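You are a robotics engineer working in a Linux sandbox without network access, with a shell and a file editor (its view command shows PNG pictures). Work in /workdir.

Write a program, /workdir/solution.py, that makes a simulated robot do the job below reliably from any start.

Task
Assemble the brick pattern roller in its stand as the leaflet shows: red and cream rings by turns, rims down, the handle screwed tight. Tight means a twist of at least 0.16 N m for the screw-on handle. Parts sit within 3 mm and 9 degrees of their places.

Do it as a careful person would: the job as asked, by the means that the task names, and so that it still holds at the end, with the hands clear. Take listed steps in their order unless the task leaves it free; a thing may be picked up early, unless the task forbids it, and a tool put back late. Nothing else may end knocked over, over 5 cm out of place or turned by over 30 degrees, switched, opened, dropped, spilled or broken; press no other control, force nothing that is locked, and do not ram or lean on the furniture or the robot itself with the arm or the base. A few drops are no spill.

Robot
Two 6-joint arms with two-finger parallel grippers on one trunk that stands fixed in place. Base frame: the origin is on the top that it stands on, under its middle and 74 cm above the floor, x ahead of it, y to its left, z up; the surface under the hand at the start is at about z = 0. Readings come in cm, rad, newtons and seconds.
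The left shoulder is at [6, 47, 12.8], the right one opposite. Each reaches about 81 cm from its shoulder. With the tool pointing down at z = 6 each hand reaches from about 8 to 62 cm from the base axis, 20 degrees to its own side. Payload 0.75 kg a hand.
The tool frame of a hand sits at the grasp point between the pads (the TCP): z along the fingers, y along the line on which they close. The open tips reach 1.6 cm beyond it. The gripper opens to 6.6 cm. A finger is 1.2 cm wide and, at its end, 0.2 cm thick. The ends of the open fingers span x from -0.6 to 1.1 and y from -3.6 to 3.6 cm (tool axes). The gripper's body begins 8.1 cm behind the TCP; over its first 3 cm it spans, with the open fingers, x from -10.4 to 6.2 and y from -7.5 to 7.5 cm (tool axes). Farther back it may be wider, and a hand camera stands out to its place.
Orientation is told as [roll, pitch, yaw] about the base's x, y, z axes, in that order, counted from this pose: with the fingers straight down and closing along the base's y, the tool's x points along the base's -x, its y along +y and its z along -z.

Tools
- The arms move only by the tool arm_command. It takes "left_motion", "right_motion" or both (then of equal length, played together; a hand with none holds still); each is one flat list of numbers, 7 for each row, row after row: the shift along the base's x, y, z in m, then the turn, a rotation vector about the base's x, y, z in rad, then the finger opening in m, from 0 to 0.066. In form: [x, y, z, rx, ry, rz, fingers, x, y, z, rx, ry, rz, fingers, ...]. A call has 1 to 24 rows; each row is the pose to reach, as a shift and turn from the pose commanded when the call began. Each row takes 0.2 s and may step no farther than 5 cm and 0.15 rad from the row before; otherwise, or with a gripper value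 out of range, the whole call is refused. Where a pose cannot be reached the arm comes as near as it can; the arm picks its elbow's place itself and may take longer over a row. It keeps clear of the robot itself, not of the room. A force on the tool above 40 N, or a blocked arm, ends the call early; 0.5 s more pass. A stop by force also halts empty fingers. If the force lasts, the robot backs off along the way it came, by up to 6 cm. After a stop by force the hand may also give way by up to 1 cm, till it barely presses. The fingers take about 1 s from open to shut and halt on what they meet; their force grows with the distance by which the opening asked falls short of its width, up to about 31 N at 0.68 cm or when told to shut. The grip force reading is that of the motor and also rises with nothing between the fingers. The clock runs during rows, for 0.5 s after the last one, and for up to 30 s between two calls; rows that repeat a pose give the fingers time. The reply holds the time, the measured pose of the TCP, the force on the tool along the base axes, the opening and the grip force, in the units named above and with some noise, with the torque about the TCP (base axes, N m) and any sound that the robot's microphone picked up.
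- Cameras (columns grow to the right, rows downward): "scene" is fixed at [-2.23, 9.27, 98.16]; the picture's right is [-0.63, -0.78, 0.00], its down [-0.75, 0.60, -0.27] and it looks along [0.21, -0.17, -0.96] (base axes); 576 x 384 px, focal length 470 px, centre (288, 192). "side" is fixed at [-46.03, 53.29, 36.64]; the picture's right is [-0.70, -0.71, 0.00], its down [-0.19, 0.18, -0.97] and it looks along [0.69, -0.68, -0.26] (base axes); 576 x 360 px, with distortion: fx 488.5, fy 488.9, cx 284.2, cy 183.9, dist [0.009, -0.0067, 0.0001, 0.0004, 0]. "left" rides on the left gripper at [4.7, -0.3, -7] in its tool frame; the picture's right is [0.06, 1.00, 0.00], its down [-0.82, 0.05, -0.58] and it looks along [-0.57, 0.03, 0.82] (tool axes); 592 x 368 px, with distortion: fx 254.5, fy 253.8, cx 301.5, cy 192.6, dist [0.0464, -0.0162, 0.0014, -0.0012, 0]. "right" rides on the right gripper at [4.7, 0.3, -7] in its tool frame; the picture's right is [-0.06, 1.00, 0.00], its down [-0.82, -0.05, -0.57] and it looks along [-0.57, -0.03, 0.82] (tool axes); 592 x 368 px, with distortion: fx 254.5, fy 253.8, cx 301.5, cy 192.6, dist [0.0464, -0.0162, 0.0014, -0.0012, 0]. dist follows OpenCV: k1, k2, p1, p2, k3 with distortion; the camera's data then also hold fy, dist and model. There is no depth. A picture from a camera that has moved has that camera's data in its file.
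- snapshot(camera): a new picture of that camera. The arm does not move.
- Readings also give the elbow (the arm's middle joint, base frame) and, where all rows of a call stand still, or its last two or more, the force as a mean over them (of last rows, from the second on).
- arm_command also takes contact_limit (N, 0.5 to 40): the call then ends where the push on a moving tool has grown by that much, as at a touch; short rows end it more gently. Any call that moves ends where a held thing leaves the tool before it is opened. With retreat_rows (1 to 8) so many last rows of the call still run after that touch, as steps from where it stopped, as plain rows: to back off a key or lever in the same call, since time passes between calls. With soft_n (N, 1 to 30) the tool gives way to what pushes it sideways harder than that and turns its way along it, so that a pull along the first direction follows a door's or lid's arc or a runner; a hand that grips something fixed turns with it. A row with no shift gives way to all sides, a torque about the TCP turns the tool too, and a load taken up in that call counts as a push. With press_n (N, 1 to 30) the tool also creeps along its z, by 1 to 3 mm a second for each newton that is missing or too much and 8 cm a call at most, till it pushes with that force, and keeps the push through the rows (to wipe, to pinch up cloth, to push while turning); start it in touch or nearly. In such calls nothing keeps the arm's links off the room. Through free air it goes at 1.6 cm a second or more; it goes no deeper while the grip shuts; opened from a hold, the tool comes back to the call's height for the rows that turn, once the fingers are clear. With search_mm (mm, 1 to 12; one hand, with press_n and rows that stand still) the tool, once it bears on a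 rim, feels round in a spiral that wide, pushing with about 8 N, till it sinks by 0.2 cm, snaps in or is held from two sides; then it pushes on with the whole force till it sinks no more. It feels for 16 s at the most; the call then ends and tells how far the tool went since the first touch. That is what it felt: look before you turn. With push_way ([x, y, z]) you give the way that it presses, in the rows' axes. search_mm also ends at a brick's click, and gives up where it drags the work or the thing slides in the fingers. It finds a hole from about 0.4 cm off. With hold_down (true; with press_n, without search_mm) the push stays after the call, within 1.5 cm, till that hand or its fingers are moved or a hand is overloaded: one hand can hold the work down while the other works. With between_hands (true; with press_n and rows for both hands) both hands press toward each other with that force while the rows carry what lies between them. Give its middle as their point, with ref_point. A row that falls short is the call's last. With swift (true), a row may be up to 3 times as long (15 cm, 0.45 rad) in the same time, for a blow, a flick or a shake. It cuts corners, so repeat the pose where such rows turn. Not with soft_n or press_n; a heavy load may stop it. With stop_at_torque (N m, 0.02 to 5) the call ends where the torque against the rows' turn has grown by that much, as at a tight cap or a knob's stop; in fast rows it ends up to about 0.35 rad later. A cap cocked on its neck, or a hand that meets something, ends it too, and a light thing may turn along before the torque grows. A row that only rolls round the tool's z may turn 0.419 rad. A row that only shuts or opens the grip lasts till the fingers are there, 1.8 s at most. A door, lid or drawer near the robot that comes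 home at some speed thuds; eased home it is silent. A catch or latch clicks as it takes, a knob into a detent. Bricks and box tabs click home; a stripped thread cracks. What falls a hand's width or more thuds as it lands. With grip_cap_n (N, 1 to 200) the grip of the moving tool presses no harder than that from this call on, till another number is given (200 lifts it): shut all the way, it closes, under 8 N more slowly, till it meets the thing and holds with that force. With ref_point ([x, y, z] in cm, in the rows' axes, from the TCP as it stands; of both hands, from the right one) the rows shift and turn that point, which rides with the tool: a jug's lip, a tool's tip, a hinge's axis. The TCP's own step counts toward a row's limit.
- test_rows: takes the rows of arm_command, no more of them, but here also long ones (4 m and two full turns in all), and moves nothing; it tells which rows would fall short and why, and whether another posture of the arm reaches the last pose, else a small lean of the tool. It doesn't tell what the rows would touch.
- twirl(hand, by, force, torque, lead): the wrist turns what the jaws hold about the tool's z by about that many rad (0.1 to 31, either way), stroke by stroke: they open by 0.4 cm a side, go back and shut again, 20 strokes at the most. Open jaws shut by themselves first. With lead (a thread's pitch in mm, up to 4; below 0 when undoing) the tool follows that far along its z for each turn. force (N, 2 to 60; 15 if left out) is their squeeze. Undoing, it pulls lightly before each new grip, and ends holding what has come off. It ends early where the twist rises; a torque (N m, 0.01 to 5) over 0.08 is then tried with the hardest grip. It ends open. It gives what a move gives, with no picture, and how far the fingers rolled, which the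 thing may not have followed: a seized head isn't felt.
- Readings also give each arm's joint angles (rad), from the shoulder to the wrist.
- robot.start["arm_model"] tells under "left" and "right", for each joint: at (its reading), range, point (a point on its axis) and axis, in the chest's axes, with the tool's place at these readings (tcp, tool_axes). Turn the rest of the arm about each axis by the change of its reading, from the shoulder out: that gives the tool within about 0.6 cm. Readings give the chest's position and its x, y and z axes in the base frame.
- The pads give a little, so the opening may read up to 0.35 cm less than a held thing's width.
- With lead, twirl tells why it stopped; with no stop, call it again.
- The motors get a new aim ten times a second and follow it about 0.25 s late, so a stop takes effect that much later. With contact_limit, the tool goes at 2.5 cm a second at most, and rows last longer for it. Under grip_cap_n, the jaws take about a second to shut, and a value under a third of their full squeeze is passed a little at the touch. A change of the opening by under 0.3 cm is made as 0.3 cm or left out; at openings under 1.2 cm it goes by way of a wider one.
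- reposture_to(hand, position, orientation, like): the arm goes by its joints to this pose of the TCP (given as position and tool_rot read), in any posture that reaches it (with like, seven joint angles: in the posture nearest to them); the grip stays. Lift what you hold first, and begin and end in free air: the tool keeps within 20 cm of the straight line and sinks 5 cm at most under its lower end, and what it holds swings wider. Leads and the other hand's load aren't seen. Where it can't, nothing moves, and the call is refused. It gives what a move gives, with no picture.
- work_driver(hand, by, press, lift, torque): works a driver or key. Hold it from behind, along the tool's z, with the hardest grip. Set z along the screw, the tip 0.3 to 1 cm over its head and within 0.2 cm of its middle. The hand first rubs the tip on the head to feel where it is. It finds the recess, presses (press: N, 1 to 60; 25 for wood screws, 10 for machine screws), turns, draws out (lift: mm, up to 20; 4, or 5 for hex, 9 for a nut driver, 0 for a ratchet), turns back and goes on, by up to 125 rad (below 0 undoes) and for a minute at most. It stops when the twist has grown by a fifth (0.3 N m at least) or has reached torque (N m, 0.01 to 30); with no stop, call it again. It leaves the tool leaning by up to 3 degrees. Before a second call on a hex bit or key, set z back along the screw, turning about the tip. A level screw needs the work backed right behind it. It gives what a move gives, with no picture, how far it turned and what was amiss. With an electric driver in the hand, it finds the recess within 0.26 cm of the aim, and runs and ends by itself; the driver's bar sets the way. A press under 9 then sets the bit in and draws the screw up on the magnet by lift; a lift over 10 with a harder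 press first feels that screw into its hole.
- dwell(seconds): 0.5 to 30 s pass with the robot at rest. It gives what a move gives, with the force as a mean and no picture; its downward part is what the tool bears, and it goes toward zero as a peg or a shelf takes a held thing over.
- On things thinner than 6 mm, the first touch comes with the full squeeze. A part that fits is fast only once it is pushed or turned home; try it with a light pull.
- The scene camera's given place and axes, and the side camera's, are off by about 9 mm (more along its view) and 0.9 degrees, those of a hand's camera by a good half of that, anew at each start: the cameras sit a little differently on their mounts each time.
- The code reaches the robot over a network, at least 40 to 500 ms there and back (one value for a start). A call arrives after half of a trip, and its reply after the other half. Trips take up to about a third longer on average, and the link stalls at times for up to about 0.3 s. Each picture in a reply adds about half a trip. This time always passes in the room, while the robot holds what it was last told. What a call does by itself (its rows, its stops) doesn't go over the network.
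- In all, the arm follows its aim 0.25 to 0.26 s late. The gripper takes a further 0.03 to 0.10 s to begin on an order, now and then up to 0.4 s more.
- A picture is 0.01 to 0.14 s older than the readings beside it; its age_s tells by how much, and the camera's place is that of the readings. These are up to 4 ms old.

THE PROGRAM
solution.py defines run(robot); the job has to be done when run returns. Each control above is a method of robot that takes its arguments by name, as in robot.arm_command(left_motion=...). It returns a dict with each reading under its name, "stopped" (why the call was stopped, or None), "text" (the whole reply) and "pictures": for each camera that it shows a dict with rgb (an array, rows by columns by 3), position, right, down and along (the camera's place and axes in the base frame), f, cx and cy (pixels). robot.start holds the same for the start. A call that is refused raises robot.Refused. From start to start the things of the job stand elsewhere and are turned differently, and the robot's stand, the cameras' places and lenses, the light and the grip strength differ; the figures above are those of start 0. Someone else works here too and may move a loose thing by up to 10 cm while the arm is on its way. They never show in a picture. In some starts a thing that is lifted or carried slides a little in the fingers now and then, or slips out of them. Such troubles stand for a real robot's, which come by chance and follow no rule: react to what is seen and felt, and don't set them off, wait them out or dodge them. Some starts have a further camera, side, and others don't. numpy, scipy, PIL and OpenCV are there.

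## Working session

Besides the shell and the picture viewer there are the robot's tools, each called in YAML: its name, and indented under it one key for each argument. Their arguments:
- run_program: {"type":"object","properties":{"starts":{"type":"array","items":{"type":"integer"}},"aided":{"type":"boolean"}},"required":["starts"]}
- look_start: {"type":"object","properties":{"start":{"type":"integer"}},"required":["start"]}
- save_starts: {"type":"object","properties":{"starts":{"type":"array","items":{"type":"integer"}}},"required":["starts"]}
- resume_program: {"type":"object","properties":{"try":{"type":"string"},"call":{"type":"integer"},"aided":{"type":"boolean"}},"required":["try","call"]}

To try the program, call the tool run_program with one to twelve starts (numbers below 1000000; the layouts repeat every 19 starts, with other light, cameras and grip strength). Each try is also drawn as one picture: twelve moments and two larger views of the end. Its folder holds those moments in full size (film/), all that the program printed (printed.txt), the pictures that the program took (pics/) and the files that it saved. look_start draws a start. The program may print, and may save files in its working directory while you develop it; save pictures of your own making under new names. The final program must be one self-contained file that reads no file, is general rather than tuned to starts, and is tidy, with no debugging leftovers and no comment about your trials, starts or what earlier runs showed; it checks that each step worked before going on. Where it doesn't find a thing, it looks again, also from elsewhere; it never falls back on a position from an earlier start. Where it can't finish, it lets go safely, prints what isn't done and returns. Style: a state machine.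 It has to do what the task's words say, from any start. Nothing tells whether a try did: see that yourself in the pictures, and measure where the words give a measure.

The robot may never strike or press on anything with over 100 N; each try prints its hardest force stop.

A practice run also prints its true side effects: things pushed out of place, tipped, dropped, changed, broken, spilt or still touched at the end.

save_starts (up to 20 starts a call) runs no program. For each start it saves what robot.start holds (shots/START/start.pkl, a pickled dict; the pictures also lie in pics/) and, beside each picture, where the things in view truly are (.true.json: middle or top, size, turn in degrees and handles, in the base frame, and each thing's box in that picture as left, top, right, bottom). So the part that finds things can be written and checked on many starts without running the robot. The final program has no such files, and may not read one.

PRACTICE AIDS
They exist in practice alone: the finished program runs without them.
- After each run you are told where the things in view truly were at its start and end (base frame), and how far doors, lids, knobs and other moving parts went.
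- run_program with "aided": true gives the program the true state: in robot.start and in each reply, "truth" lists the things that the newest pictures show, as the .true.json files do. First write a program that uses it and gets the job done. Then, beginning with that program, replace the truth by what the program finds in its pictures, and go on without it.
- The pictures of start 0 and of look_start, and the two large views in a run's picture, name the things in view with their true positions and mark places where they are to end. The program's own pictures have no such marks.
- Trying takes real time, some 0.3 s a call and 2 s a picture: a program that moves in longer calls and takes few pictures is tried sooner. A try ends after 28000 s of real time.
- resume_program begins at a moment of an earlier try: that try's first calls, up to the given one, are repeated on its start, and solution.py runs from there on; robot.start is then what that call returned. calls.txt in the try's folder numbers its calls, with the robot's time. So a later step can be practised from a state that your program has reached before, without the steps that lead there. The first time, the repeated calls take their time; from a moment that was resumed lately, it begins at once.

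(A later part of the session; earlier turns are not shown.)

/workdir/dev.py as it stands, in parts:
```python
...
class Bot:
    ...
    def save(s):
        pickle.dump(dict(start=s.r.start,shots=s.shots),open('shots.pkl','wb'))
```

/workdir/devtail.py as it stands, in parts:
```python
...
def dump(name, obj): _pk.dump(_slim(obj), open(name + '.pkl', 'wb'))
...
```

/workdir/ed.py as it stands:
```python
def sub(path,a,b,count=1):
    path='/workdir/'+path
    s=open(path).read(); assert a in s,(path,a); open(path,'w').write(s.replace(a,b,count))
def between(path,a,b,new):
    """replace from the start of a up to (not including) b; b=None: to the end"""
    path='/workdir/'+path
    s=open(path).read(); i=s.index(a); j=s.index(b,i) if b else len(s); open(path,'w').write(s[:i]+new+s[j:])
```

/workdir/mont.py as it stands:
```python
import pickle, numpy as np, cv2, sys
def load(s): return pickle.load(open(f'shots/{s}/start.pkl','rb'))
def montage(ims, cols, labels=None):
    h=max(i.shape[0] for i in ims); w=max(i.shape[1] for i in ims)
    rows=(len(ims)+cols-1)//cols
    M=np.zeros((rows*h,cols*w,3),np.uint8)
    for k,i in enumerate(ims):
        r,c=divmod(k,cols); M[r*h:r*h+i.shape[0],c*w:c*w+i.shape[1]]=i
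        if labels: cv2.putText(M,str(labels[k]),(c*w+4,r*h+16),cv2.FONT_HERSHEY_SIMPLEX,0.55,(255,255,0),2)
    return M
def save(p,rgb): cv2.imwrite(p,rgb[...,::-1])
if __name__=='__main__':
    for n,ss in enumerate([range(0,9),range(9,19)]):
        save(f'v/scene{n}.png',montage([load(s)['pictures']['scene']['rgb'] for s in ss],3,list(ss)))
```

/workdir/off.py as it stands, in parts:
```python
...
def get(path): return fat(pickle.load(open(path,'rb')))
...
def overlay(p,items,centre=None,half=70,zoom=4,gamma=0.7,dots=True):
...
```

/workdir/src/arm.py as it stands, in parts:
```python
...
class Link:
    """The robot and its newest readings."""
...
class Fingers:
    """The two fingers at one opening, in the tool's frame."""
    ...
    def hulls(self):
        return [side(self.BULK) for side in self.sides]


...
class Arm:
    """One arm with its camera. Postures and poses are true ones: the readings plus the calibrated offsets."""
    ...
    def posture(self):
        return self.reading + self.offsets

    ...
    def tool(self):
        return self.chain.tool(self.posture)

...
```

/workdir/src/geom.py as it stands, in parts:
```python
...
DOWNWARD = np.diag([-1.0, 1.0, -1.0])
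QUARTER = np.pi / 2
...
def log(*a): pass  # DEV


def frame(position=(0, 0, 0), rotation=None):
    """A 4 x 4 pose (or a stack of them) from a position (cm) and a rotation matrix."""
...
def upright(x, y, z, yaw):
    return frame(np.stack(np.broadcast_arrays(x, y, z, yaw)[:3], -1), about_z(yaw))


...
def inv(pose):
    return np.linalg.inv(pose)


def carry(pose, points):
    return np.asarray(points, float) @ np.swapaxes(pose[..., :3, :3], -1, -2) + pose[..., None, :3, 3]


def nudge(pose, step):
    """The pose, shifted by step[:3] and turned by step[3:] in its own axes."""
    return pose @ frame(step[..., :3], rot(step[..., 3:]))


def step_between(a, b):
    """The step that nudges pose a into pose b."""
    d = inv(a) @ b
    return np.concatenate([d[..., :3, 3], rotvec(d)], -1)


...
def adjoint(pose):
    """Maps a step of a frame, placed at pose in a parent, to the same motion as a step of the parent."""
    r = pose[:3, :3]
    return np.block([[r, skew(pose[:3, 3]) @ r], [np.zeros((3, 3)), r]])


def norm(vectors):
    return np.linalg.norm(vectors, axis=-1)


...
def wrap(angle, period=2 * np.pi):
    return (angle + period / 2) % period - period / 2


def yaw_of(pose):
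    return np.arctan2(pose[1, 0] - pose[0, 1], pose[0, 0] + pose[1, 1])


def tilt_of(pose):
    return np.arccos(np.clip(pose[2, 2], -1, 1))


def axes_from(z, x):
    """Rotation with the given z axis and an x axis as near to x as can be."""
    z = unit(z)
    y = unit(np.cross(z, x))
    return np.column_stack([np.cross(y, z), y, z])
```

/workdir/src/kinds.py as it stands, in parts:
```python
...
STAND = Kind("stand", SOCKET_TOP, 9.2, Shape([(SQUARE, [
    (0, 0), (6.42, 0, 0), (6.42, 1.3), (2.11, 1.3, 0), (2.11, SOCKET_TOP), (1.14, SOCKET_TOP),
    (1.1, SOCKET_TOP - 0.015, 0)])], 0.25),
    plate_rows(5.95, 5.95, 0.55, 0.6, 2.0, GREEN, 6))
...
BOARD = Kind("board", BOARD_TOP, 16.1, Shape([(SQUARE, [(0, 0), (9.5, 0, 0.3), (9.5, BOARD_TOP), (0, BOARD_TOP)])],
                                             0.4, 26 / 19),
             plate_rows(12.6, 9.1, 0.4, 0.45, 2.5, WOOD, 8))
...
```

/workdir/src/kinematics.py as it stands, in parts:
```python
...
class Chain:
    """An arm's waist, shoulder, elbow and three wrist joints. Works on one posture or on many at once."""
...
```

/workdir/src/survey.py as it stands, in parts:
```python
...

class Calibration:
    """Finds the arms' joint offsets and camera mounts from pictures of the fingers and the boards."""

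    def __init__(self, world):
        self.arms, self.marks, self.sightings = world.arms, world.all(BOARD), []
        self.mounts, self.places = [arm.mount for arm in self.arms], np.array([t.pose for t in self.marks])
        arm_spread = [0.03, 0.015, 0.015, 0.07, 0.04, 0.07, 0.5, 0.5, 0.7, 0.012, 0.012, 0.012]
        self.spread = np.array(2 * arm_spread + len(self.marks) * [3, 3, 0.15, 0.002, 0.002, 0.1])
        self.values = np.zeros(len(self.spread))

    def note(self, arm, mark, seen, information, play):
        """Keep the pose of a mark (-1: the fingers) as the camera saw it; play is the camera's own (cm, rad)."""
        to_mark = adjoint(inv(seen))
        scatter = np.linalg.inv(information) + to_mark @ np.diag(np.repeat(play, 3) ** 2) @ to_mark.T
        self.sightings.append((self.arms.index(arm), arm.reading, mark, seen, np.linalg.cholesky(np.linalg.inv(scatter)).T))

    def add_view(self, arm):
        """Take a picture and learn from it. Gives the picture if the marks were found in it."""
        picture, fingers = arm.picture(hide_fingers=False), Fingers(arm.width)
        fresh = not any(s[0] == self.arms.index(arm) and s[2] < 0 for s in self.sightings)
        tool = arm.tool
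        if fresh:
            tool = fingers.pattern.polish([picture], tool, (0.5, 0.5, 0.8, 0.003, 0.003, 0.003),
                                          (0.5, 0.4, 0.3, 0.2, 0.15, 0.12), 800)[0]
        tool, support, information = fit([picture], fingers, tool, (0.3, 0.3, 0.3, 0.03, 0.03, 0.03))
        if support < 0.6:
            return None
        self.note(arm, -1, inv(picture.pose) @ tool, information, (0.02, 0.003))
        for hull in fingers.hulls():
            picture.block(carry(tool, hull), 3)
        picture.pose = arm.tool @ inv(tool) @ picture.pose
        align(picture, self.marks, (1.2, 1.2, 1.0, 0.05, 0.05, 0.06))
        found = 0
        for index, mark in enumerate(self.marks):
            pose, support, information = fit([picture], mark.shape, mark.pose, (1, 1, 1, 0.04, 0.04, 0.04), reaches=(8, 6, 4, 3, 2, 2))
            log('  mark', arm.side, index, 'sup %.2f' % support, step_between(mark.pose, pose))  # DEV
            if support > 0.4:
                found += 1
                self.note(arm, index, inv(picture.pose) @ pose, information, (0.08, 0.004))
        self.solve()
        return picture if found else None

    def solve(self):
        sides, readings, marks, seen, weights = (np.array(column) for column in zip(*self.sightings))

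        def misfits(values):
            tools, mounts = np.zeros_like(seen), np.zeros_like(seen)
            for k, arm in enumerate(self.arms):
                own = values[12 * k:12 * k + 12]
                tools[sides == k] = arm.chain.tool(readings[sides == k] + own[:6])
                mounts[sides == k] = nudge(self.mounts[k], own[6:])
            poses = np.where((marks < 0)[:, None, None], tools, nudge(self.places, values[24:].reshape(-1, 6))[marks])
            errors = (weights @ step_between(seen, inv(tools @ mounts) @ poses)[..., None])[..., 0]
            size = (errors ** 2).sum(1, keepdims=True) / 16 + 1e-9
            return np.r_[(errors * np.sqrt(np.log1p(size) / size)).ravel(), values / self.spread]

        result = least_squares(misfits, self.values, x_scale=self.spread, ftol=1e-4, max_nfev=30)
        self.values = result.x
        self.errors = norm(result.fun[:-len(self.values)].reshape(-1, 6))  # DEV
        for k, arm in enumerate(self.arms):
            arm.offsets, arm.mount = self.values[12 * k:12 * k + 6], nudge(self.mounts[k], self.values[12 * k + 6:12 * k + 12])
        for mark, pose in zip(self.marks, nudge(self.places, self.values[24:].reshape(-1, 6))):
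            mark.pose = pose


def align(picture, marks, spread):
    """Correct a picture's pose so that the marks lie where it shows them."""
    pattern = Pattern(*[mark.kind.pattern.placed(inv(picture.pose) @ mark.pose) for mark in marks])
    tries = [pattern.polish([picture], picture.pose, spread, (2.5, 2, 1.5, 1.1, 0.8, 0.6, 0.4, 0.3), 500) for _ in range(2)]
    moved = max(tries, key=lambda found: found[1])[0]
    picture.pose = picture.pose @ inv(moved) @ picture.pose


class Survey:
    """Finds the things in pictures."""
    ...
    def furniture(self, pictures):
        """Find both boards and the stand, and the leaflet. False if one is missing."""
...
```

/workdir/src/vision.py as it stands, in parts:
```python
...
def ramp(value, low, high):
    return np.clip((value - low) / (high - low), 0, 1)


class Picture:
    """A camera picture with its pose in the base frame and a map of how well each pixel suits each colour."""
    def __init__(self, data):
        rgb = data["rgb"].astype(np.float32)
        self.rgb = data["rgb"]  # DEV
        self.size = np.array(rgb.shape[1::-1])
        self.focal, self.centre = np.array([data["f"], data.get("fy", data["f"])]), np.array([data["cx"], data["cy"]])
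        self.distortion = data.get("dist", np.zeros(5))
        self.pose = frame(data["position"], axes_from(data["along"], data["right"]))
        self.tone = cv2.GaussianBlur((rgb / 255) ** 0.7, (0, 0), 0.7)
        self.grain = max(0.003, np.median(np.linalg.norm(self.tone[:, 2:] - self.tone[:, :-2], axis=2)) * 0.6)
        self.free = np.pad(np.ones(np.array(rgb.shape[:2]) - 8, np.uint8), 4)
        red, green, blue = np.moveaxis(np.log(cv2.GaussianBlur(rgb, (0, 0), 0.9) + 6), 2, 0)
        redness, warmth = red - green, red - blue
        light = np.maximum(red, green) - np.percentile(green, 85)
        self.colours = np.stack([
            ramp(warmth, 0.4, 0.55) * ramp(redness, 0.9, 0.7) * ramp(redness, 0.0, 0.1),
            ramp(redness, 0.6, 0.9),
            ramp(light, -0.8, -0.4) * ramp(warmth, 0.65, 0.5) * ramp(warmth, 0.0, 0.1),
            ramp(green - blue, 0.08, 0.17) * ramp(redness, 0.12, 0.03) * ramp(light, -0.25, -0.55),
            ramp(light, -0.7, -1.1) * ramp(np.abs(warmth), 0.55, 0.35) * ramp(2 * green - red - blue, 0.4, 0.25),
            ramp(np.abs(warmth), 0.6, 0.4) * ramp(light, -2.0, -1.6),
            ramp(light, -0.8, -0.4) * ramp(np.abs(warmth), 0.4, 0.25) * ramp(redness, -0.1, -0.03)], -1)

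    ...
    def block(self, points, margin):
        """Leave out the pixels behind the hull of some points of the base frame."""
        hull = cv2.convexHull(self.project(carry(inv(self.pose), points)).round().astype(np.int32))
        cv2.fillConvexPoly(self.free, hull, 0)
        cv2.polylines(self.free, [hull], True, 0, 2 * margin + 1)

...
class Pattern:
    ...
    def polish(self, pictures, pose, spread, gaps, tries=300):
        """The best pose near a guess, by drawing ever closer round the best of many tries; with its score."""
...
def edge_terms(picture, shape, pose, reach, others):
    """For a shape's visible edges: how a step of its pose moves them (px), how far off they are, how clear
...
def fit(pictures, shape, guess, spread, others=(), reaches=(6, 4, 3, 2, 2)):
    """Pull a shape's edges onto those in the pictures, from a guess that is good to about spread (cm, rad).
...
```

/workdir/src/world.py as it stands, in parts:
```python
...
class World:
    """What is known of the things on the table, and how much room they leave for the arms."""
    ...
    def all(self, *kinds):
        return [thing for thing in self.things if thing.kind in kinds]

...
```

```bash
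cd /workdir && cat > t1.py <<'EOF'
from off import *
d=get('runs/014_start198/survey.pkl')
B=[(BOARD.shape,p) for n,p in d['things'] if n=='board']
save('v/a.png',montage([overlay(p,B,zoom=1) for p in d['pictures'][:12]],3))
EOF
python t1.py; grep -E "mark" runs/014_start198/log.txt | cut -c1-90 | head -30; grep -E "mark|travel" runs/014_start206/log.txt | cut -c1-90 | head -30
```

```text
10   mark left 0 sup 0.73 [-0.02  -0.23   0.113 -0.01   0.031 -0.003]
10   mark left 1 sup 0.85 [ 0.012  0.273  0.093 -0.006  0.03  -0.005]
13   mark left 0 sup 0.60 [ 0.001 -0.107 -0.02  -0.006  0.008  0.011]
13   mark left 1 sup 0.92 [-0.457 -0.041  0.052 -0.001  0.011  0.014]
16   mark left 0 sup 0.30 [ 0.    -0.054  0.01  -0.002  0.002  0.002]
16   mark left 1 sup 0.83 [-0.038  0.021  0.051  0.034  0.043 -0.034]
19   mark left 0 sup 0.76 [ 0.124 -0.154 -0.026 -0.012  0.007  0.005]
19   mark left 1 sup 0.84 [0.214 0.277 0.03  0.001 0.009 0.002]
24   mark left 0 sup 0.67 [ 0.089  0.301  0.051  0.004  0.083 -0.088]
24   mark left 1 sup 0.87 [-0.466  0.385  0.098  0.001  0.006  0.012]
26   mark left 0 sup 0.83 [ 0.195 -0.203 -0.156 -0.019  0.013  0.013]
26   mark left 1 sup 0.66 [0.012 0.234 0.22  0.001 0.    0.008]
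30   mark left 0 sup 0.65 [ 0.367  0.486  0.427  0.008 -0.01   0.021]
30   mark left 1 sup 0.70 [ 0.685  0.123 -0.407  0.005  0.047  0.021]
38   mark right 0 sup 0.87 [ 0.128  0.088 -0.533 -0.001  0.009  0.001]
38   mark right 1 sup 0.76 [ 0.177  0.14  -0.077 -0.002  0.007 -0.004]
41   mark right 0 sup 0.79 [ 0.327 -0.238  0.163 -0.009 -0.022  0.007]
41   mark right 1 sup 0.84 [ 0.1    0.043 -0.058 -0.006 -0.015  0.009]
45   mark right 0 sup 0.91 [-0.088 -0.036  0.38  -0.009 -0.006  0.005]
45   mark right 1 sup 0.60 [-0.     0.212  0.164  0.001 -0.001  0.   ]
48   mark right 0 sup 0.81 [-0.565  0.307  0.474  0.011  0.01  -0.012]
48   mark right 1 sup 0.33 [-0.028  0.291  0.201 -0.004 -0.024  0.027]
51   mark right 0 sup 0.93 [-0.129 -0.048 -0.133  0.014 -0.006  0.016]
51   mark right 1 sup 0.80 [ 0.11   0.028 -0.257  0.01  -0.004  0.012]
54   mark right 0 sup 0.84 [-0.041  0.25  -0.105 -0.028  0.002  0.01 ]
54   mark right 1 sup 0.86 [-0.172  0.142 -0.106  0.012 -0.03   0.014]
59   mark right 0 sup 0.89 [0.085 0.051 0.025 0.02  0.005 0.   ]
59   mark right 1 sup 0.75 [-0.081  1.326 -0.449  0.049 -0.016 -0.008]
8 travel left height 0 margin 0.00 least 2.46 [ 1.156 -0.349  2.001 -0.     1.489  0.012]
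12 travel left height 0 margin 0.00 least 2.39 [ 1.312  0.237  1.344 -0.028  1.971  0.583]
15 travel left height 0 margin 0.00 least 3.02 [ 0.779 -0.075  1.716  0.001  1.6    0.009]
18 travel left height 0 margin 0.00 least 1.07 [ 0.721  0.196  1.446  0.254  1.761 -1.421]
22   mark left 0 sup 0.67 [ 0.268 -0.295 -0.222 -0.006  0.017 -0.001]
22   mark left 1 sup 0.71 [ 0.094  0.23   0.083 -0.019 -0.027  0.005]
22 travel left height 0 margin 0.00 least 2.23 [ 1.079 -0.589  2.209  0.108  1.135 -0.781]
25 travel left height 0 margin 0.00 least 2.23 [ 1.265  0.09   1.537 -0.05   1.511 -0.766]
27   mark left 0 sup 0.72 [ 0.539 -0.453 -0.265 -0.052  0.042  0.035]
27   mark left 1 sup 0.60 [-0.027  0.493 -0.029 -0.014  0.003  0.026]
27 travel left height 25 margin 0.00 least 1.99 [1.077 0.206 1.399 0.254 1.793 0.397]
32 travel left height 0 margin 0.00 least 2.73 [ 0.25 -0.75  2.    0.    1.5   0.25]
36 travel right height 0 margin 0.00 least 2.58 [ 1.176 -0.233  1.894  0.     1.481  0.02 
40   mark right 0 sup 0.88 [-0.358  0.321 -0.619 -0.001 -0.072 -0.055]
40   mark right 1 sup 0.69 [-0.631  0.528 -0.319 -0.008 -0.046 -0.008]
40 travel right height 0 margin 0.00 least 2.72 [ 0.938  0.141  1.442  0.047  1.777 -1.156
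43   mark right 0 sup 0.87 [ 0.063  0.013  0.008 -0.005 -0.003  0.03 ]
43   mark right 1 sup 0.83 [ 0.001  0.501 -0.178 -0.002 -0.006  0.017]
43 travel right height 0 margin 0.00 least 2.79 [ 0.836 -0.016  1.633  0.     1.625  0.005
47   mark right 0 sup 0.90 [-0.31  -0.361  0.846 -0.031  0.053  0.039]
47   mark right 1 sup 0.06 [ 0.177 -0.062 -0.044  0.001  0.001  0.002]
47 travel right height 0 margin 0.00 least 1.54 [ 1.257 -0.105  1.789  0.155  1.362  0.863
50   mark right 0 sup 0.88 [-0.287  0.166  0.15  -0.013  0.004 -0.009]
50   mark right 1 sup 0.84 [ 0.355  0.354 -0.356 -0.014  0.01  -0.003]
50 travel right height 25 margin 0.00 least 0.91 [ 1.192 -0.376  2.102  0.074  1.022 -0.68
56   mark right 0 sup 0.85 [-0.221  0.262 -0.518 -0.023 -0.024  0.008]
56   mark right 1 sup 0.55 [ 0.087  0.77  -0.392  0.005 -0.02  -0.002]
56 travel right height 0 margin 0.00 least 0.81 [1.177 0.259 1.268 0.296 1.665 0.542]
60   mark right 0 sup 0.86 [-0.124 -0.095 -0.091  0.024  0.001 -0.017]
60   mark right 1 sup 0.61 [ 0.147  0.752 -0.853 -0.042 -0.026  0.012]
```

View /workdir/v/a.png

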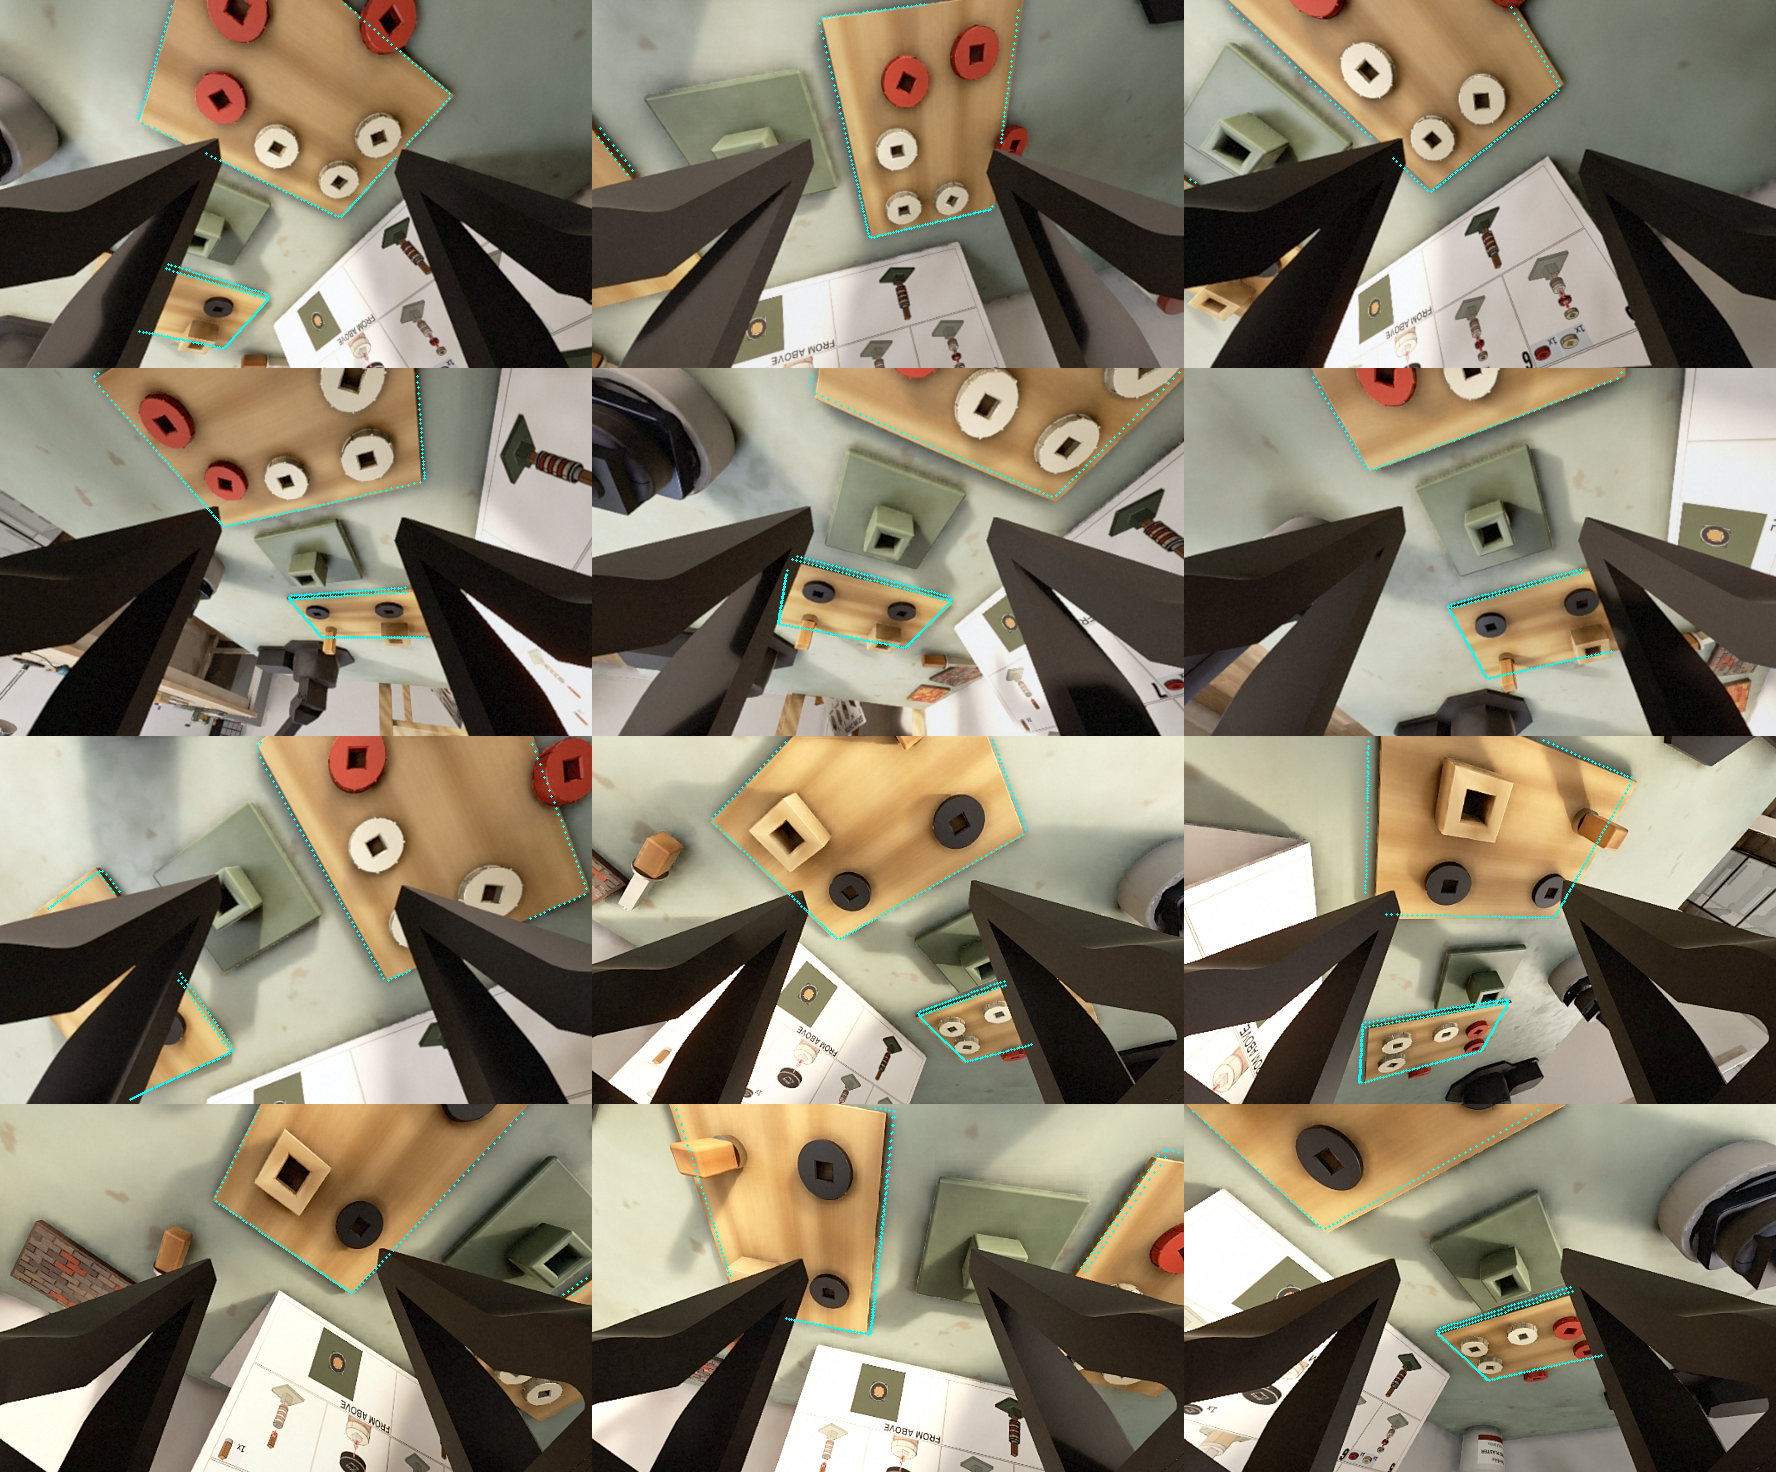

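```bash
cd /workdir && ls runs/014_start198/pics | head -8; cat runs/014_start198/pics/$(ls runs/014_start198/pics | grep -E 'left.json' | sed -n 2p); cat > t1.py <<'EOF'
from off import *
import glob,json
for r in ('014_start198','014_start194'):
  d=get(f'runs/{r}/survey.pkl'); st=d['start']
  for k,side in enumerate(('left','right')):
    ch=Chain(st['arm_model'][side],np.array(st['chest position']))
    read = frame(st[side + "_position"], Rotation.from_euler("xyz", st[side + "_tool_rot"]).as_matrix() @ DOWNWARD)
    p=st['pictures'][side]; mount=inv(read)@frame(p['position'],axes_from(p['along'],p['right']))
    R=[s[1] for s in d['sightings'] if s[0]==k and s[2]<0]
    F=[json.load(open(f)) for f in sorted(glob.glob(f'runs/{r}/pics/*_{side}.json'))][-len(R):]
    for q,p in zip(R,F):
        T=frame(p['position'],axes_from(p['along'],p['right']))@inv(mount)
        print(side,np.round(1000*(ch.posture(T,q)-q)),p.get('age_s'))
EOF
python t1.py
```

```text
000_left.json
000_left.png
000_right.json
000_right.png
000_scene.json
000_scene.png
000_side.json
000_side.png
{"position": [19.12, 22.87, 27.49], "right": [0.8438, 0.5368, 0.003], "down": [0.4391, -0.6933, 0.5714], "along": [0.3088, -0.4808, -0.8207], "f": 254.5, "cx": 301.5, "cy": 192.6, "fy": 253.8, "dist": [0.0464, -0.0162, 0.0014, -0.0012, 0], "model": "radial", "age_s": 0.04}left [ 3.  5. -4. -2. -3.  2.] 0.04
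left [-0.  4. -6. -2.  3.  1.] 0.051
left [ 2.  2. -4. -1. -2.  1.] 0.028
left [ 5.  1. -3.  3. -2.  4.] 0.04
left [ 2.  5. -6. -0. -2.  3.] 0.026
left [  3.   6. -10.   0.   1.   4.] 0.04
left [ 2.  4. -5. -1.  0.  1.] 0.039
right [ 5. -3.  4.  1. -1.  6.] 0.037
right [-2. -7.  9.  2.  0. -2.] 0.046
right [ 2. -2.  2.  1. -2.  4.] 0.021
right [-1.  0.  0. -1.  0.  2.] 0.045
right [ 4. -3.  3. -1. -1.  6.] 0.029
right [-0. -1.  1.  2. -1.  4.] 0.047
right [ 3. -5. 10.  4. -4.  7.] 0.021
left [ 2. -1. -0.  1. -2.  3.] 0.05
left [ 2.  1. -1.  2. -1.  4.] 0.038
left [ 1. -2.  2.  2. -2. -0.] 0.052
left [ 3. -5.  6.  4. -4. -1.] 0.046
left [ 3. -2. -0.  0. -1.  2.] 0.053
left [ 2. -3.  2.  3. -1.  4.] 0.03
left [-0. -1.  2.  1. -2.  2.] 0.054
right [ 5.  4. -2.  1. -1.  5.] 0.047
right [ 6.  1. -1.  3.  3.  6.] 0.05
right [ 3. -0. -1.  0. -3.  7.] 0.031
right [ 1.  2. -2. -1. -0.  4.] 0.049
right [ 6.  4. -4. -0. -0.  8.] 0.022
right [ 1.  2. -3.  1. -0.  4.] 0.042
right [ 5.  3. -4.  3.  1.  5.] 0.043
```

```bash
cd /workdir && cat >> off.py <<'EOF'
import glob,json
def truth_things(run):
    T={}
    st=get_start(run)
    for x in st['truth']: T.setdefault(x['name'],[]).append(x)
    return T
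def get_start(run): return pickle.load(open(f'runs/{run}/survey.pkl','rb'))['start']
def true_camera(p,marks,reaches=(12,10,8,6,4,3,2,2)):
    for reach in reaches:
        T=[]
        for sh,b in marks:
            e=edge_terms(p,sh,b,reach,()); e[:,:6]=e[:,:6]@adjoint(inv(b)@p.pose); T.append(e)
        T=np.vstack(T); step=np.zeros(6)
        for _ in range(4):
            w=T[:,7]*T[:,8]/(1+(3*(T[:,6]-T[:,:6]@step)/reach)**2)
            I=T[:,:6].T@(T[:,:6]*w[:,None])+np.diag([1,1,1,1e3,1e3,1e3]); step=np.linalg.solve(I,T[:,:6].T@(w*T[:,6]))
        p.pose=nudge(p.pose,-step)
    return (T[:,7]*T[:,8]*np.exp(-.5*((T[:,6]-T[:,:6]@step)/.8)**2)).sum()/T[:,8].sum(), I
EOF
cat > t1.py <<'EOF'
from off import *
for r in sys.argv[1:]:
  d=get(f'runs/{r}/survey.pkl'); st=d['start']; T=truth_things(r)
  marks=[(BOARD.shape,upright(*T[n][0]['centre'][:2],0,np.radians(T[n][0]['yaw'])+QUARTER)) for n in ('ring parts board','axle parts board')]
  t=T['roller stand'][0]; marks.append((STAND.shape,upright(*t['centre'][:2],0,np.radians(t['yaw']))))
  pics=d['pictures']
  for k,side in enumerate(('left','right')):
    ch=Chain(st['arm_model'][side],np.array(st['chest position']))
    read = frame(st[side + "_position"], Rotation.from_euler("xyz", st[side + "_tool_rot"]).as_matrix() @ DOWNWARD)
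    p=st['pictures'][side]; mount=inv(read)@frame(p['position'],axes_from(p['along'],p['right']))
    R=[s[1] for s in d['sightings'] if s[0]==k and s[2]<0]
    F=[json.load(open(f)) for f in sorted(glob.glob(f'runs/{r}/pics/*_{side}.json'))][-len(R):]
    P=pics[:len(R)]; pics=pics[len(R):]
    Q=[ch.posture(frame(p['position'],axes_from(p['along'],p['right']))@inv(mount),q) for q,p in zip(R,F)]
    S=[true_camera(p,marks) for p in P]
    for name,qs in (('readings',R),('picture',Q)):
        def f(v): return np.r_[np.concatenate([step_between(p.pose,ch.tool(q+v[:6])@nudge(mount,v[6:]))/(.1,.1,.1,.003,.003,.003) for p,q in zip(P,qs)]),v/([.05]*6+[.7]*3+[.012]*3)]
        res=least_squares(f,np.zeros(12)); E=res.fun[:-12].reshape(-1,6)*(1,1,1,3,3,3)
        print(r,side,name,np.round(E.std(0),1),res.x)
    print(np.round([s[0] for s in S],2)); print(np.round(E,1))
EOF
python t1.py 014_start198 014_start201
```

```text
014_start198 left readings [3.2 2.2 2.1 3.7 3.5 4.2] [ 0.015  0.012 -0.016 -0.052  0.009  0.017 -0.183  0.138  0.237  0.004  0.003  0.001]
014_start198 left picture [3.  2.1 1.8 2.8 3.3 4.3] [ 0.013  0.011 -0.011 -0.053  0.006  0.015 -0.184  0.115  0.07   0.006  0.001  0.   ]
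[0.74 0.72 0.62 0.77 0.69 0.73 0.63]
[[ 1.2 -0.2 -0.6  0.8 -1.3 -1.2]
 [ 2.9 -0.3 -0.9  0.7 -3.6 -3.6]
 [-6.4  4.4  3.8  4.7  3.4  9.9]
 [ 0.6 -1.1 -2.2 -1.6 -2.6 -1.5]
 [ 1.   0.9 -1.3  1.7 -1.5 -1.5]
 [-1.8 -2.6  0.8 -4.5  6.2 -3.4]
 [ 2.6 -1.2  0.5 -2.1 -0.8  1.2]]
014_start198 right readings [1.6 0.6 1.  2.3 3.7 2.8] [ 0.015  0.002  0.003 -0.028 -0.027 -0.023  0.797  0.035 -0.733 -0.    -0.005 -0.006]
014_start198 right picture [1.8 0.8 1.1 2.1 3.7 2.1] [ 0.017  0.005 -0.003 -0.028 -0.025 -0.024  0.636 -0.02  -0.713  0.002 -0.005 -0.007]
[0.75 0.76 0.79 0.66 0.76 0.7  0.69]
[[-1.  -0.1  0.6  1.1  1.3 -0.2]
 [-0.4 -0.5 -1.6 -2.4  2.1 -1. ]
 [-0.9  0.9  2.1  0.   2.8  1.4]
 [-1.5  0.2 -0.8 -1.6  1.6  0.4]
 [-1.6  0.7 -0.7  4.1  2.7  4.2]
 [ 1.8  0.5  0.4  0.7 -1.7 -1.9]
 [ 3.5 -1.7  0.2 -2.  -8.3 -2.4]]
014_start201 left readings [2.  1.8 1.7 5.2 5.5 2. ] [ 0.002  0.005  0.002 -0.019 -0.003 -0.016  0.208  0.493 -0.015  0.001 -0.005 -0.002]
014_start201 left picture [2.  1.6 1.3 5.5 5.6 1.8] [-0.     0.001  0.005 -0.019 -0.001 -0.018  0.106  0.431  0.028  0.002 -0.005 -0.002]
[0.65 0.69 0.7  0.63 0.62 0.67 0.67]
[[ 0.4 -0.6  0.1  1.3 -4.1  0.9]
 [ 1.9 -1.3  0.7 -3.  -5.4 -3.2]
 [-3.8  3.5 -1.5 12.7 11.5  2.9]
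 [ 0.9  0.2 -1.7 -3.5 -2.1  1. ]
 [ 1.   0.4 -0.7 -0.9 -0.3 -0.8]
 [-2.1 -1.3  2.3 -2.4  4.4 -0.8]
 [ 1.6 -1.   0.9 -4.3 -3.7  0.2]]
014_start201 right readings [2.7 1.8 1.9 3.4 8.4 2. ] [ 0.001 -0.015  0.017  0.026 -0.038  0.111  0.372 -0.172 -0.508 -0.006 -0.006  0.003]
014_start201 right picture [2.6 1.9 1.7 3.5 8.5 2.2] [ 0.003 -0.012  0.01   0.026 -0.036  0.112  0.26  -0.16  -0.404 -0.004 -0.006  0.003]
[0.82 0.77 0.79 0.78 0.84 0.78 0.77]
[[ -2.7  -1.    2.1  -0.9   6.1   1.1]
 [ -0.2  -0.7   0.1  -1.9   1.3  -3.3]
 [  6.1   4.2  -3.8   7.6 -20.2  -0.3]
 [ -0.5  -0.9   1.2  -3.3   1.8   3.1]
 [ -1.5  -0.5   0.6  -0.4   6.    2.5]
 [ -0.7   0.9   0.2   1.9   3.9  -1.2]
 [ -0.4  -1.8  -0.1  -2.8   1.5  -2.1]]
```

```bash
cd /workdir && cat > t1.py <<'EOF'
from off import *
from PIL import Image
ims=[]
for r in sys.argv[1:]:
  st=get_start(r)
  for side in ('left','right'):
    read = frame(st[side + "_position"], Rotation.from_euler("xyz", st[side + "_tool_rot"]).as_matrix() @ DOWNWARD)
    p=st['pictures'][side]; mount=inv(read)@frame(p['position'],axes_from(p['along'],p['right']))
    P=[]
    for f in sorted(glob.glob(f'runs/{r}/pics/*_{side}.json'))[1:]:
        j=json.load(open(f)); j['rgb']=np.array(Image.open(f[:-4]+'png'))[...,:3]; p=Picture(j); p.pose=mount; P.append(p)
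    F=Fingers(6.6); out=[]
    for p in P:
        tool,sc=F.pattern.polish([p], np.eye(4), (0.5, 0.5, 0.8, 0.003, 0.003, 0.003),(0.5, 0.4, 0.3, 0.2, 0.15, 0.12), 800)
        tool,sup,_=fit([p],F,tool,(0.3, 0.3, 0.3, 0.03, 0.03, 0.03)); out.append((round(sc,2),round(sup,2),np.round(tool[:3,3],1)))
        if len(out)<4 and r.endswith('206'): ims.append(overlay(p,[(F,tool)],zoom=1))
    print(r[-3:],side,str(out).replace('array',''))
save('v/a.png',montage(ims,3))
EOF
python t1.py 014_start206 014_start198 014_start201 014_start191
```

```text
206 left [(0.16, 0.33, ([ 1.3,  0.4, -2.9])), (0.23, 0.34, ([ 1.1,  0.7, -2.4])), (0.16, 0.44, ([ 1.2,  0.8, -2.3])), (0.36, 0.7, ([ 1.1,  0.1, -1.4])), (0.35, 0.42, ([ 0.3,  1.2, -3.4])), (0.26, 0.54, ([ 0.7,  0.5, -0.3])), (0.29, 0.38, ([ 1.1,  0.7, -2.4]))]
206 right [(0.42, 0.93, ([ 0.2, -0.3, -0.4])), (0.47, 0.58, ([ 0.5, -0.6, -1.7])), (0.52, 0.92, ([ 0.2, -0.3, -0.4])), (0.38, 0.5, ([ 0.4, -0. , -1.6])), (0.41, 0.52, ([ 0.3, -0.6, -1.5])), (0.48, 0.77, ([ 0.2, -0.3, -0.4])), (0.55, 0.9, ([ 0.2, -0.3, -0.4]))]
198 left [(0.63, 0.74, ([ 0.3, -0.2, -1. ])), (0.53, 0.46, ([-0. ,  0.2, -0.5])), (0.57, 0.91, ([ 0. ,  0.2, -0.1])), (0.59, 0.74, ([ 0.3, -0.2, -1. ])), (0.65, 0.74, ([ 0.3, -0.2, -1. ])), (0.64, 0.94, ([ 0. ,  0.2, -0.1])), (0.44, 0.89, ([ 0. ,  0.2, -0.1]))]
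198 right [(0.5, 0.75, ([ 0.2, -0.4, -1.3])), (0.35, 0.79, ([-0.2, -0.1, -0.3])), (0.38, 0.71, ([ 0.2, -0.4, -1.3])), (0.36, 0.77, ([-0.2, -0.1, -0.3])), (0.4, 0.79, ([-0.2, -0.1, -0.3])), (0.41, 0.7, ([-0.2, -0.1, -0.3])), (0.37, 0.77, ([-0.2, -0.1, -0.3]))]
201 left [(0.73, 0.89, ([ 0.1, -0. , -0.1])), (0.72, 0.86, ([ 0.1, -0. , -0.1])), (0.58, 0.85, ([ 0.1, -0. , -0.1])), (0.65, 0.89, ([ 0.1, -0. , -0.1])), (0.58, 0.87, ([ 0.1, -0. , -0.1])), (0.6, 0.87, ([ 0.1, -0. , -0.1])), (0.71, 0.91, ([ 0.1, -0. , -0.1]))]
201 right [(0.75, 0.91, ([-0.6, -0.2,  0.3])), (0.77, 0.94, ([-0.6, -0.2,  0.3])), (0.68, 0.91, ([-0.6, -0.2,  0.3])), (0.65, 0.75, ([-0.3,  0.1, -0.6])), (0.59, 0.89, ([-0.6, -0.2,  0.3])), (0.78, 0.93, ([-0.6, -0.2,  0.3])), (0.74, 0.94, ([-0.6, -0.2,  0.3]))]
191 left [(0.73, 0.94, ([-0.1,  0.1, -0.9])), (0.68, 0.91, ([-0.1,  0.1, -0.8])), (0.72, 0.91, ([-0.1,  0.1, -0.9])), (0.71, 0.94, ([-0.1,  0.1, -0.9])), (0.6, 0.84, ([-0.1,  0.1, -0.8])), (0.59, 0.89, ([-0.1,  0.1, -0.8])), (0.64, 0.95, ([-0.1,  0.1, -0.9]))]
191 right [(0.73, 0.87, ([-1. ,  0.4, -0.2])), (0.73, 0.91, ([-1. ,  0.4, -0.1])), (0.69, 0.92, ([-1. ,  0.4, -0.1])), (0.66, 0.79, ([-1. ,  0.4, -0.1])), (0.57, 0.89, ([-1. ,  0.4, -0.1])), (0.77, 0.91, ([-1. ,  0.4, -0.1])), (0.67, 0.82, ([-1.1,  0.4, -0.1]))]
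```

View /workdir/v/a.png

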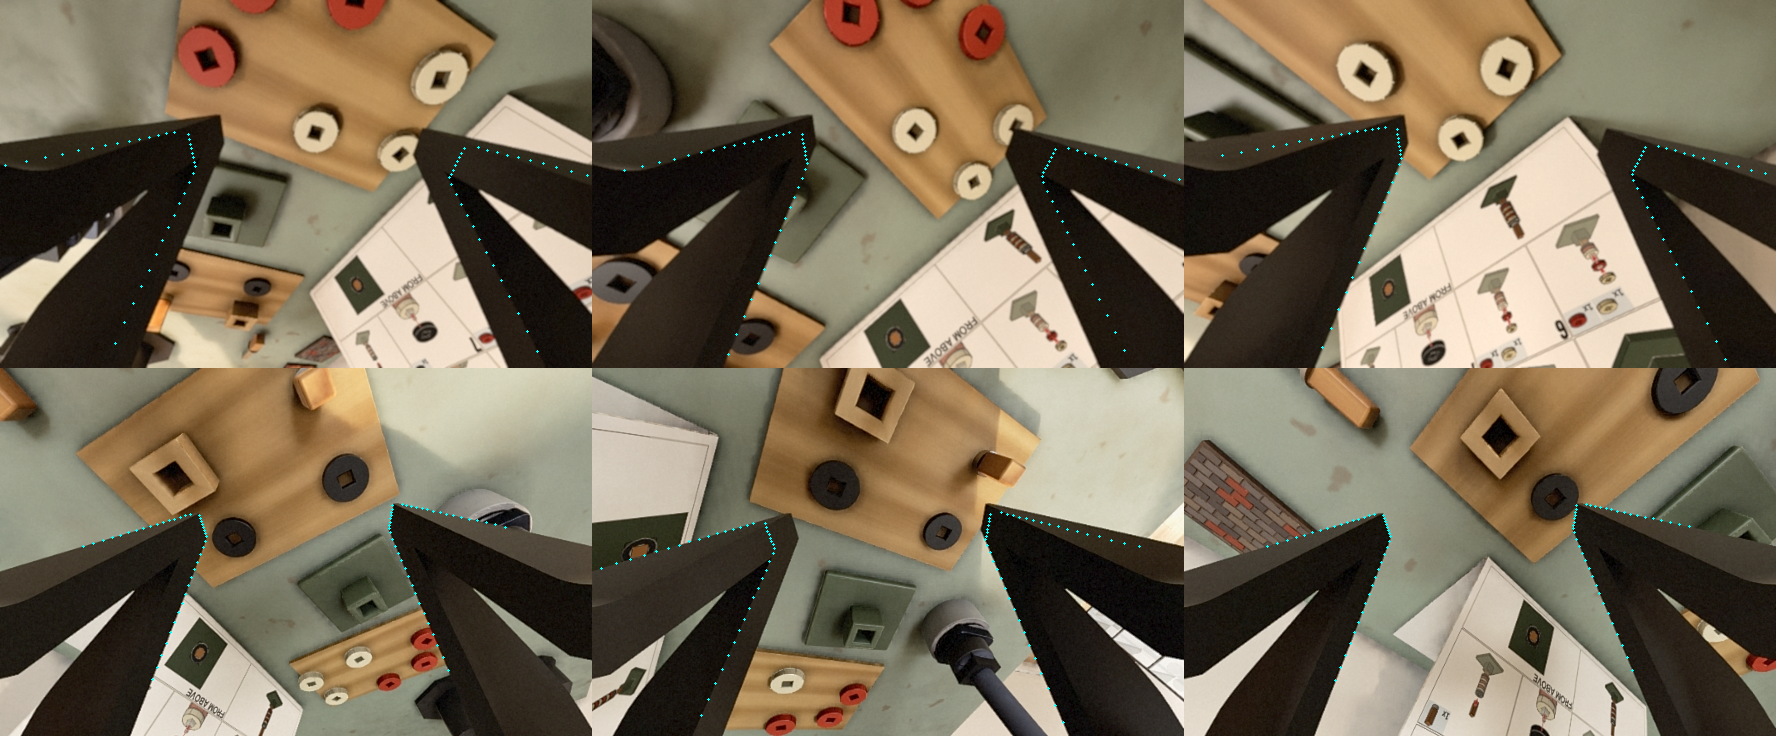

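```bash
cd /workdir && python - <<'EOF'
from ed import *
between('src/survey.py','class Calibration','    def solve(self):','''class Calibration:
    """Finds the arms' joint offsets and camera mounts from pictures of the fingers, the boards and the stand."""

    def __init__(self, world):
        self.arms, self.marks, self.sightings = world.arms, world.all(BOARD, STAND), []
        self.mounts, self.places = [arm.mount for arm in self.arms], np.array([t.pose for t in self.marks])
        arm_spread = [0.03, 0.015, 0.015, 0.07, 0.04, 0.07, 0.5, 0.5, 0.7, 0.012, 0.012, 0.012]
        self.spread = np.array(2 * arm_spread + len(self.marks) * [3, 3, 0.08, 0.002, 0.002, 0.1])
        self.values = np.zeros(len(self.spread))

    def run(self, views):
        """Calibrate from views (arm, joint readings, picture), whose pictures get their true poses. False if
        they show too little."""
        for arm in self.arms:
            if not self.find_fingers(arm, [picture for owner, _, picture in views if owner is arm]):
                return False
        self.solve()
        for view in views:
            self.sight(*view, roughly=True)
            self.solve()
        for _ in range(2):
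            del self.sightings[len(self.arms):]
            seen = [self.sight(*view) for view in views]
            self.solve()
        for arm, reading, picture in views:
            picture.pose = arm.chain.tool(reading + arm.offsets) @ arm.mount
        log('calibration', seen, np.round(self.errors, 1), self.values)  # DEV
        return all(sum(count for count, view in zip(seen, views) if view[0] is arm) >= 6 for arm in self.arms)

    def note(self, arm, reading, mark, seen, information, play):
        """Keep the pose of a mark (-1: the fingers) as the camera saw it; play is the camera's own (cm, rad)."""
        to_mark = adjoint(inv(seen))
        scatter = np.linalg.inv(information) + to_mark @ np.diag(np.repeat(play, 3) ** 2) @ to_mark.T
        self.sightings.append((self.arms.index(arm), reading, mark, seen, np.linalg.cholesky(np.linalg.inv(scatter)).T))

    def find_fingers(self, arm, pictures):
        """The fingers are what stays dark in all of a camera's pictures."""
        if len(pictures) < 4:
            return False
        light = np.median([picture.tone.mean(2) for picture in pictures], 0)
        grey = 255 * ramp(light / np.median(light[:len(light) // 3]), 0.55, 0.85)
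        silhouette, fingers = Picture(dict(pictures[0].data, rgb=np.dstack(3 * [grey]))), Fingers(arm.width)
        for picture in pictures + [silhouette]:
            picture.pose = arm.mount
        found = []
        for _ in range(4):
            guess = fingers.pattern.polish([silhouette], np.eye(4), (0.6, 0.6, 0.9, 0.003, 0.003, 0.003),
                                           (0.5, 0.4, 0.3, 0.2, 0.15, 0.12), 600)[0]
            found.append(fit([silhouette], fingers, guess, (0.3, 0.3, 0.3, 0.02, 0.02, 0.02)))
        tool, support, information = fit(pictures, fingers, max(found, key=lambda item: item[1])[0],
                                         (0.5, 0.5, 0.5, 0.05, 0.05, 0.05), reaches=(3, 2, 2))
        log('fingers', arm.side, [round(f[1], 2) for f in found], round(support, 2), tool[:3, 3])  # DEV
        self.note(arm, arm.reading, -1, inv(arm.mount) @ tool, information, (0.01, 0.002))
        for picture in pictures:
            for hull in fingers.hulls():
                picture.block(carry(tool, hull), 3)
        return support > 0.55

    def sight(self, arm, reading, picture, roughly=False):
        """Note the marks that a picture shows, and tell how many they are."""
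        picture.pose, before = arm.chain.tool(reading + arm.offsets) @ arm.mount, len(self.sightings)
        spread = np.repeat((0.4, 0.012), 3)
        if roughly:
            align(picture, self.marks, (1.2, 1.2, 1.0, 0.05, 0.05, 0.06))
        for index, mark in enumerate(self.marks):
            pose, support, information = fit([picture], mark.shape, mark.pose, spread, reaches=(8, 6, 4, 3, 2, 2))
            if support > 0.45:
                self.note(arm, reading, index, inv(picture.pose) @ pose, information - np.diag(0.98 / spread ** 2), (0.1, 0.003))
        return len(self.sightings) - before

''')
sub('src/vision.py','''        rgb = data["rgb"].astype(np.float32)
''','''        self.data, rgb = data, data["rgb"].astype(np.float32)
''')
EOF
cat >> off.py <<'EOF'
from PIL import Image
class FakeRobot:
    def __init__(s,start): s.start=start
def offline(run):
    """arms, world, views rebuilt from a run's pictures"""
    st=get_start(run); link=Link(FakeRobot(st)); arms=[Arm(link,'left'),Arm(link,'right')]
    for a in arms: a.chain.limits[0,1]=1.33
    def rd(f):
        j=json.load(open(f)); j['rgb']=np.array(Image.open(f[:-4]+'png'))[...,:3]; return Picture(j)
    views=[]
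    for a in arms:
        for f in sorted(glob.glob(f'runs/{run}/pics/*_{a.side}.json'))[1:]:
            p=rd(f); views.append((a,a.chain.posture(p.pose@inv(a.mount),np.array([1,0,1.6,0,1.5,0])),p))
    scene=rd(sorted(glob.glob(f'runs/{run}/pics/*_scene.json'))[1])
    return arms,World(arms),views,scene
import geom,survey,world,arm,vision
def _log(*a): print(*[str(x).replace('array','').replace('\n','') for x in a])
def verbose():
    for m in list(sys.modules.values()):
        if getattr(m,'__file__','') and '/workdir/src' in (m.__file__ or ''): m.log=_log
def errors(run,things):
    T=sum(truth_things(run).values(),[])
    for t in things:
        key = {'red ring': 'red pattern', 'cream ring': 'cream pattern', 'axle': 'roller axle'}.get(t.kind.name, t.kind.name)
        c = carry(t.pose, [(0, 0, t.kind.height / 2)])[0]
        m=[x for x in T if key in x['name']]
        if m:
            x=min(m,key=lambda x:norm(x['centre']-c)); e=c-x['centre']
            if 'axle parts' in x['name']: e[2]+=1.5
            yield t.kind.name,e,np.degrees(wrap(yaw_of(t.pose) - np.radians(x['yaw']), QUARTER)),np.degrees(tilt_of(t.pose))-x['tilt']
EOF
cat > t2.py <<'EOF'
from off import *
import time
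for run in sys.argv[1:]:
    arms,W,views,scene=offline(run); S=Survey(W); S.furniture([scene]); t=time.time()
    survey.log=_log
    c=Calibration(W); print(run,c.run(views),'%.1fs'%(time.time()-t))
    survey.log=lambda *a:0
    for n,e,y,t in errors(run,c.marks): print('  ',n,np.round(e,2),round(y,1))
    pickle.dump(([(a.offsets,a.mount) for a in arms],[(t.kind.name,t.pose) for t in W.things],[(p.pose,p.free) for _,_,p in views]),open(f'v/cal_{run}.pkl','wb'))
EOF
(python t2.py 014_start206 014_start198 014_start201 014_start191 > v/o1.txt &  python t2.py 014_start194 014_start197 014_start203 013_start120 013_start3 > v/o2.txt; wait); cat v/o1.txt v/o2.txt | cut -c1-330
```

```text
Traceback (most recent call last):
  File "/workdir/t2.py", line 5, in <module>
    survey.log=_log
               ^^^^
NameError: name '_log' is not defined. Did you mean: 'log'?
Traceback (most recent call last):
  File "/workdir/t2.py", line 5, in <module>
    survey.log=_log
               ^^^^
NameError: name '_log' is not defined. Did you mean: 'log'?
```

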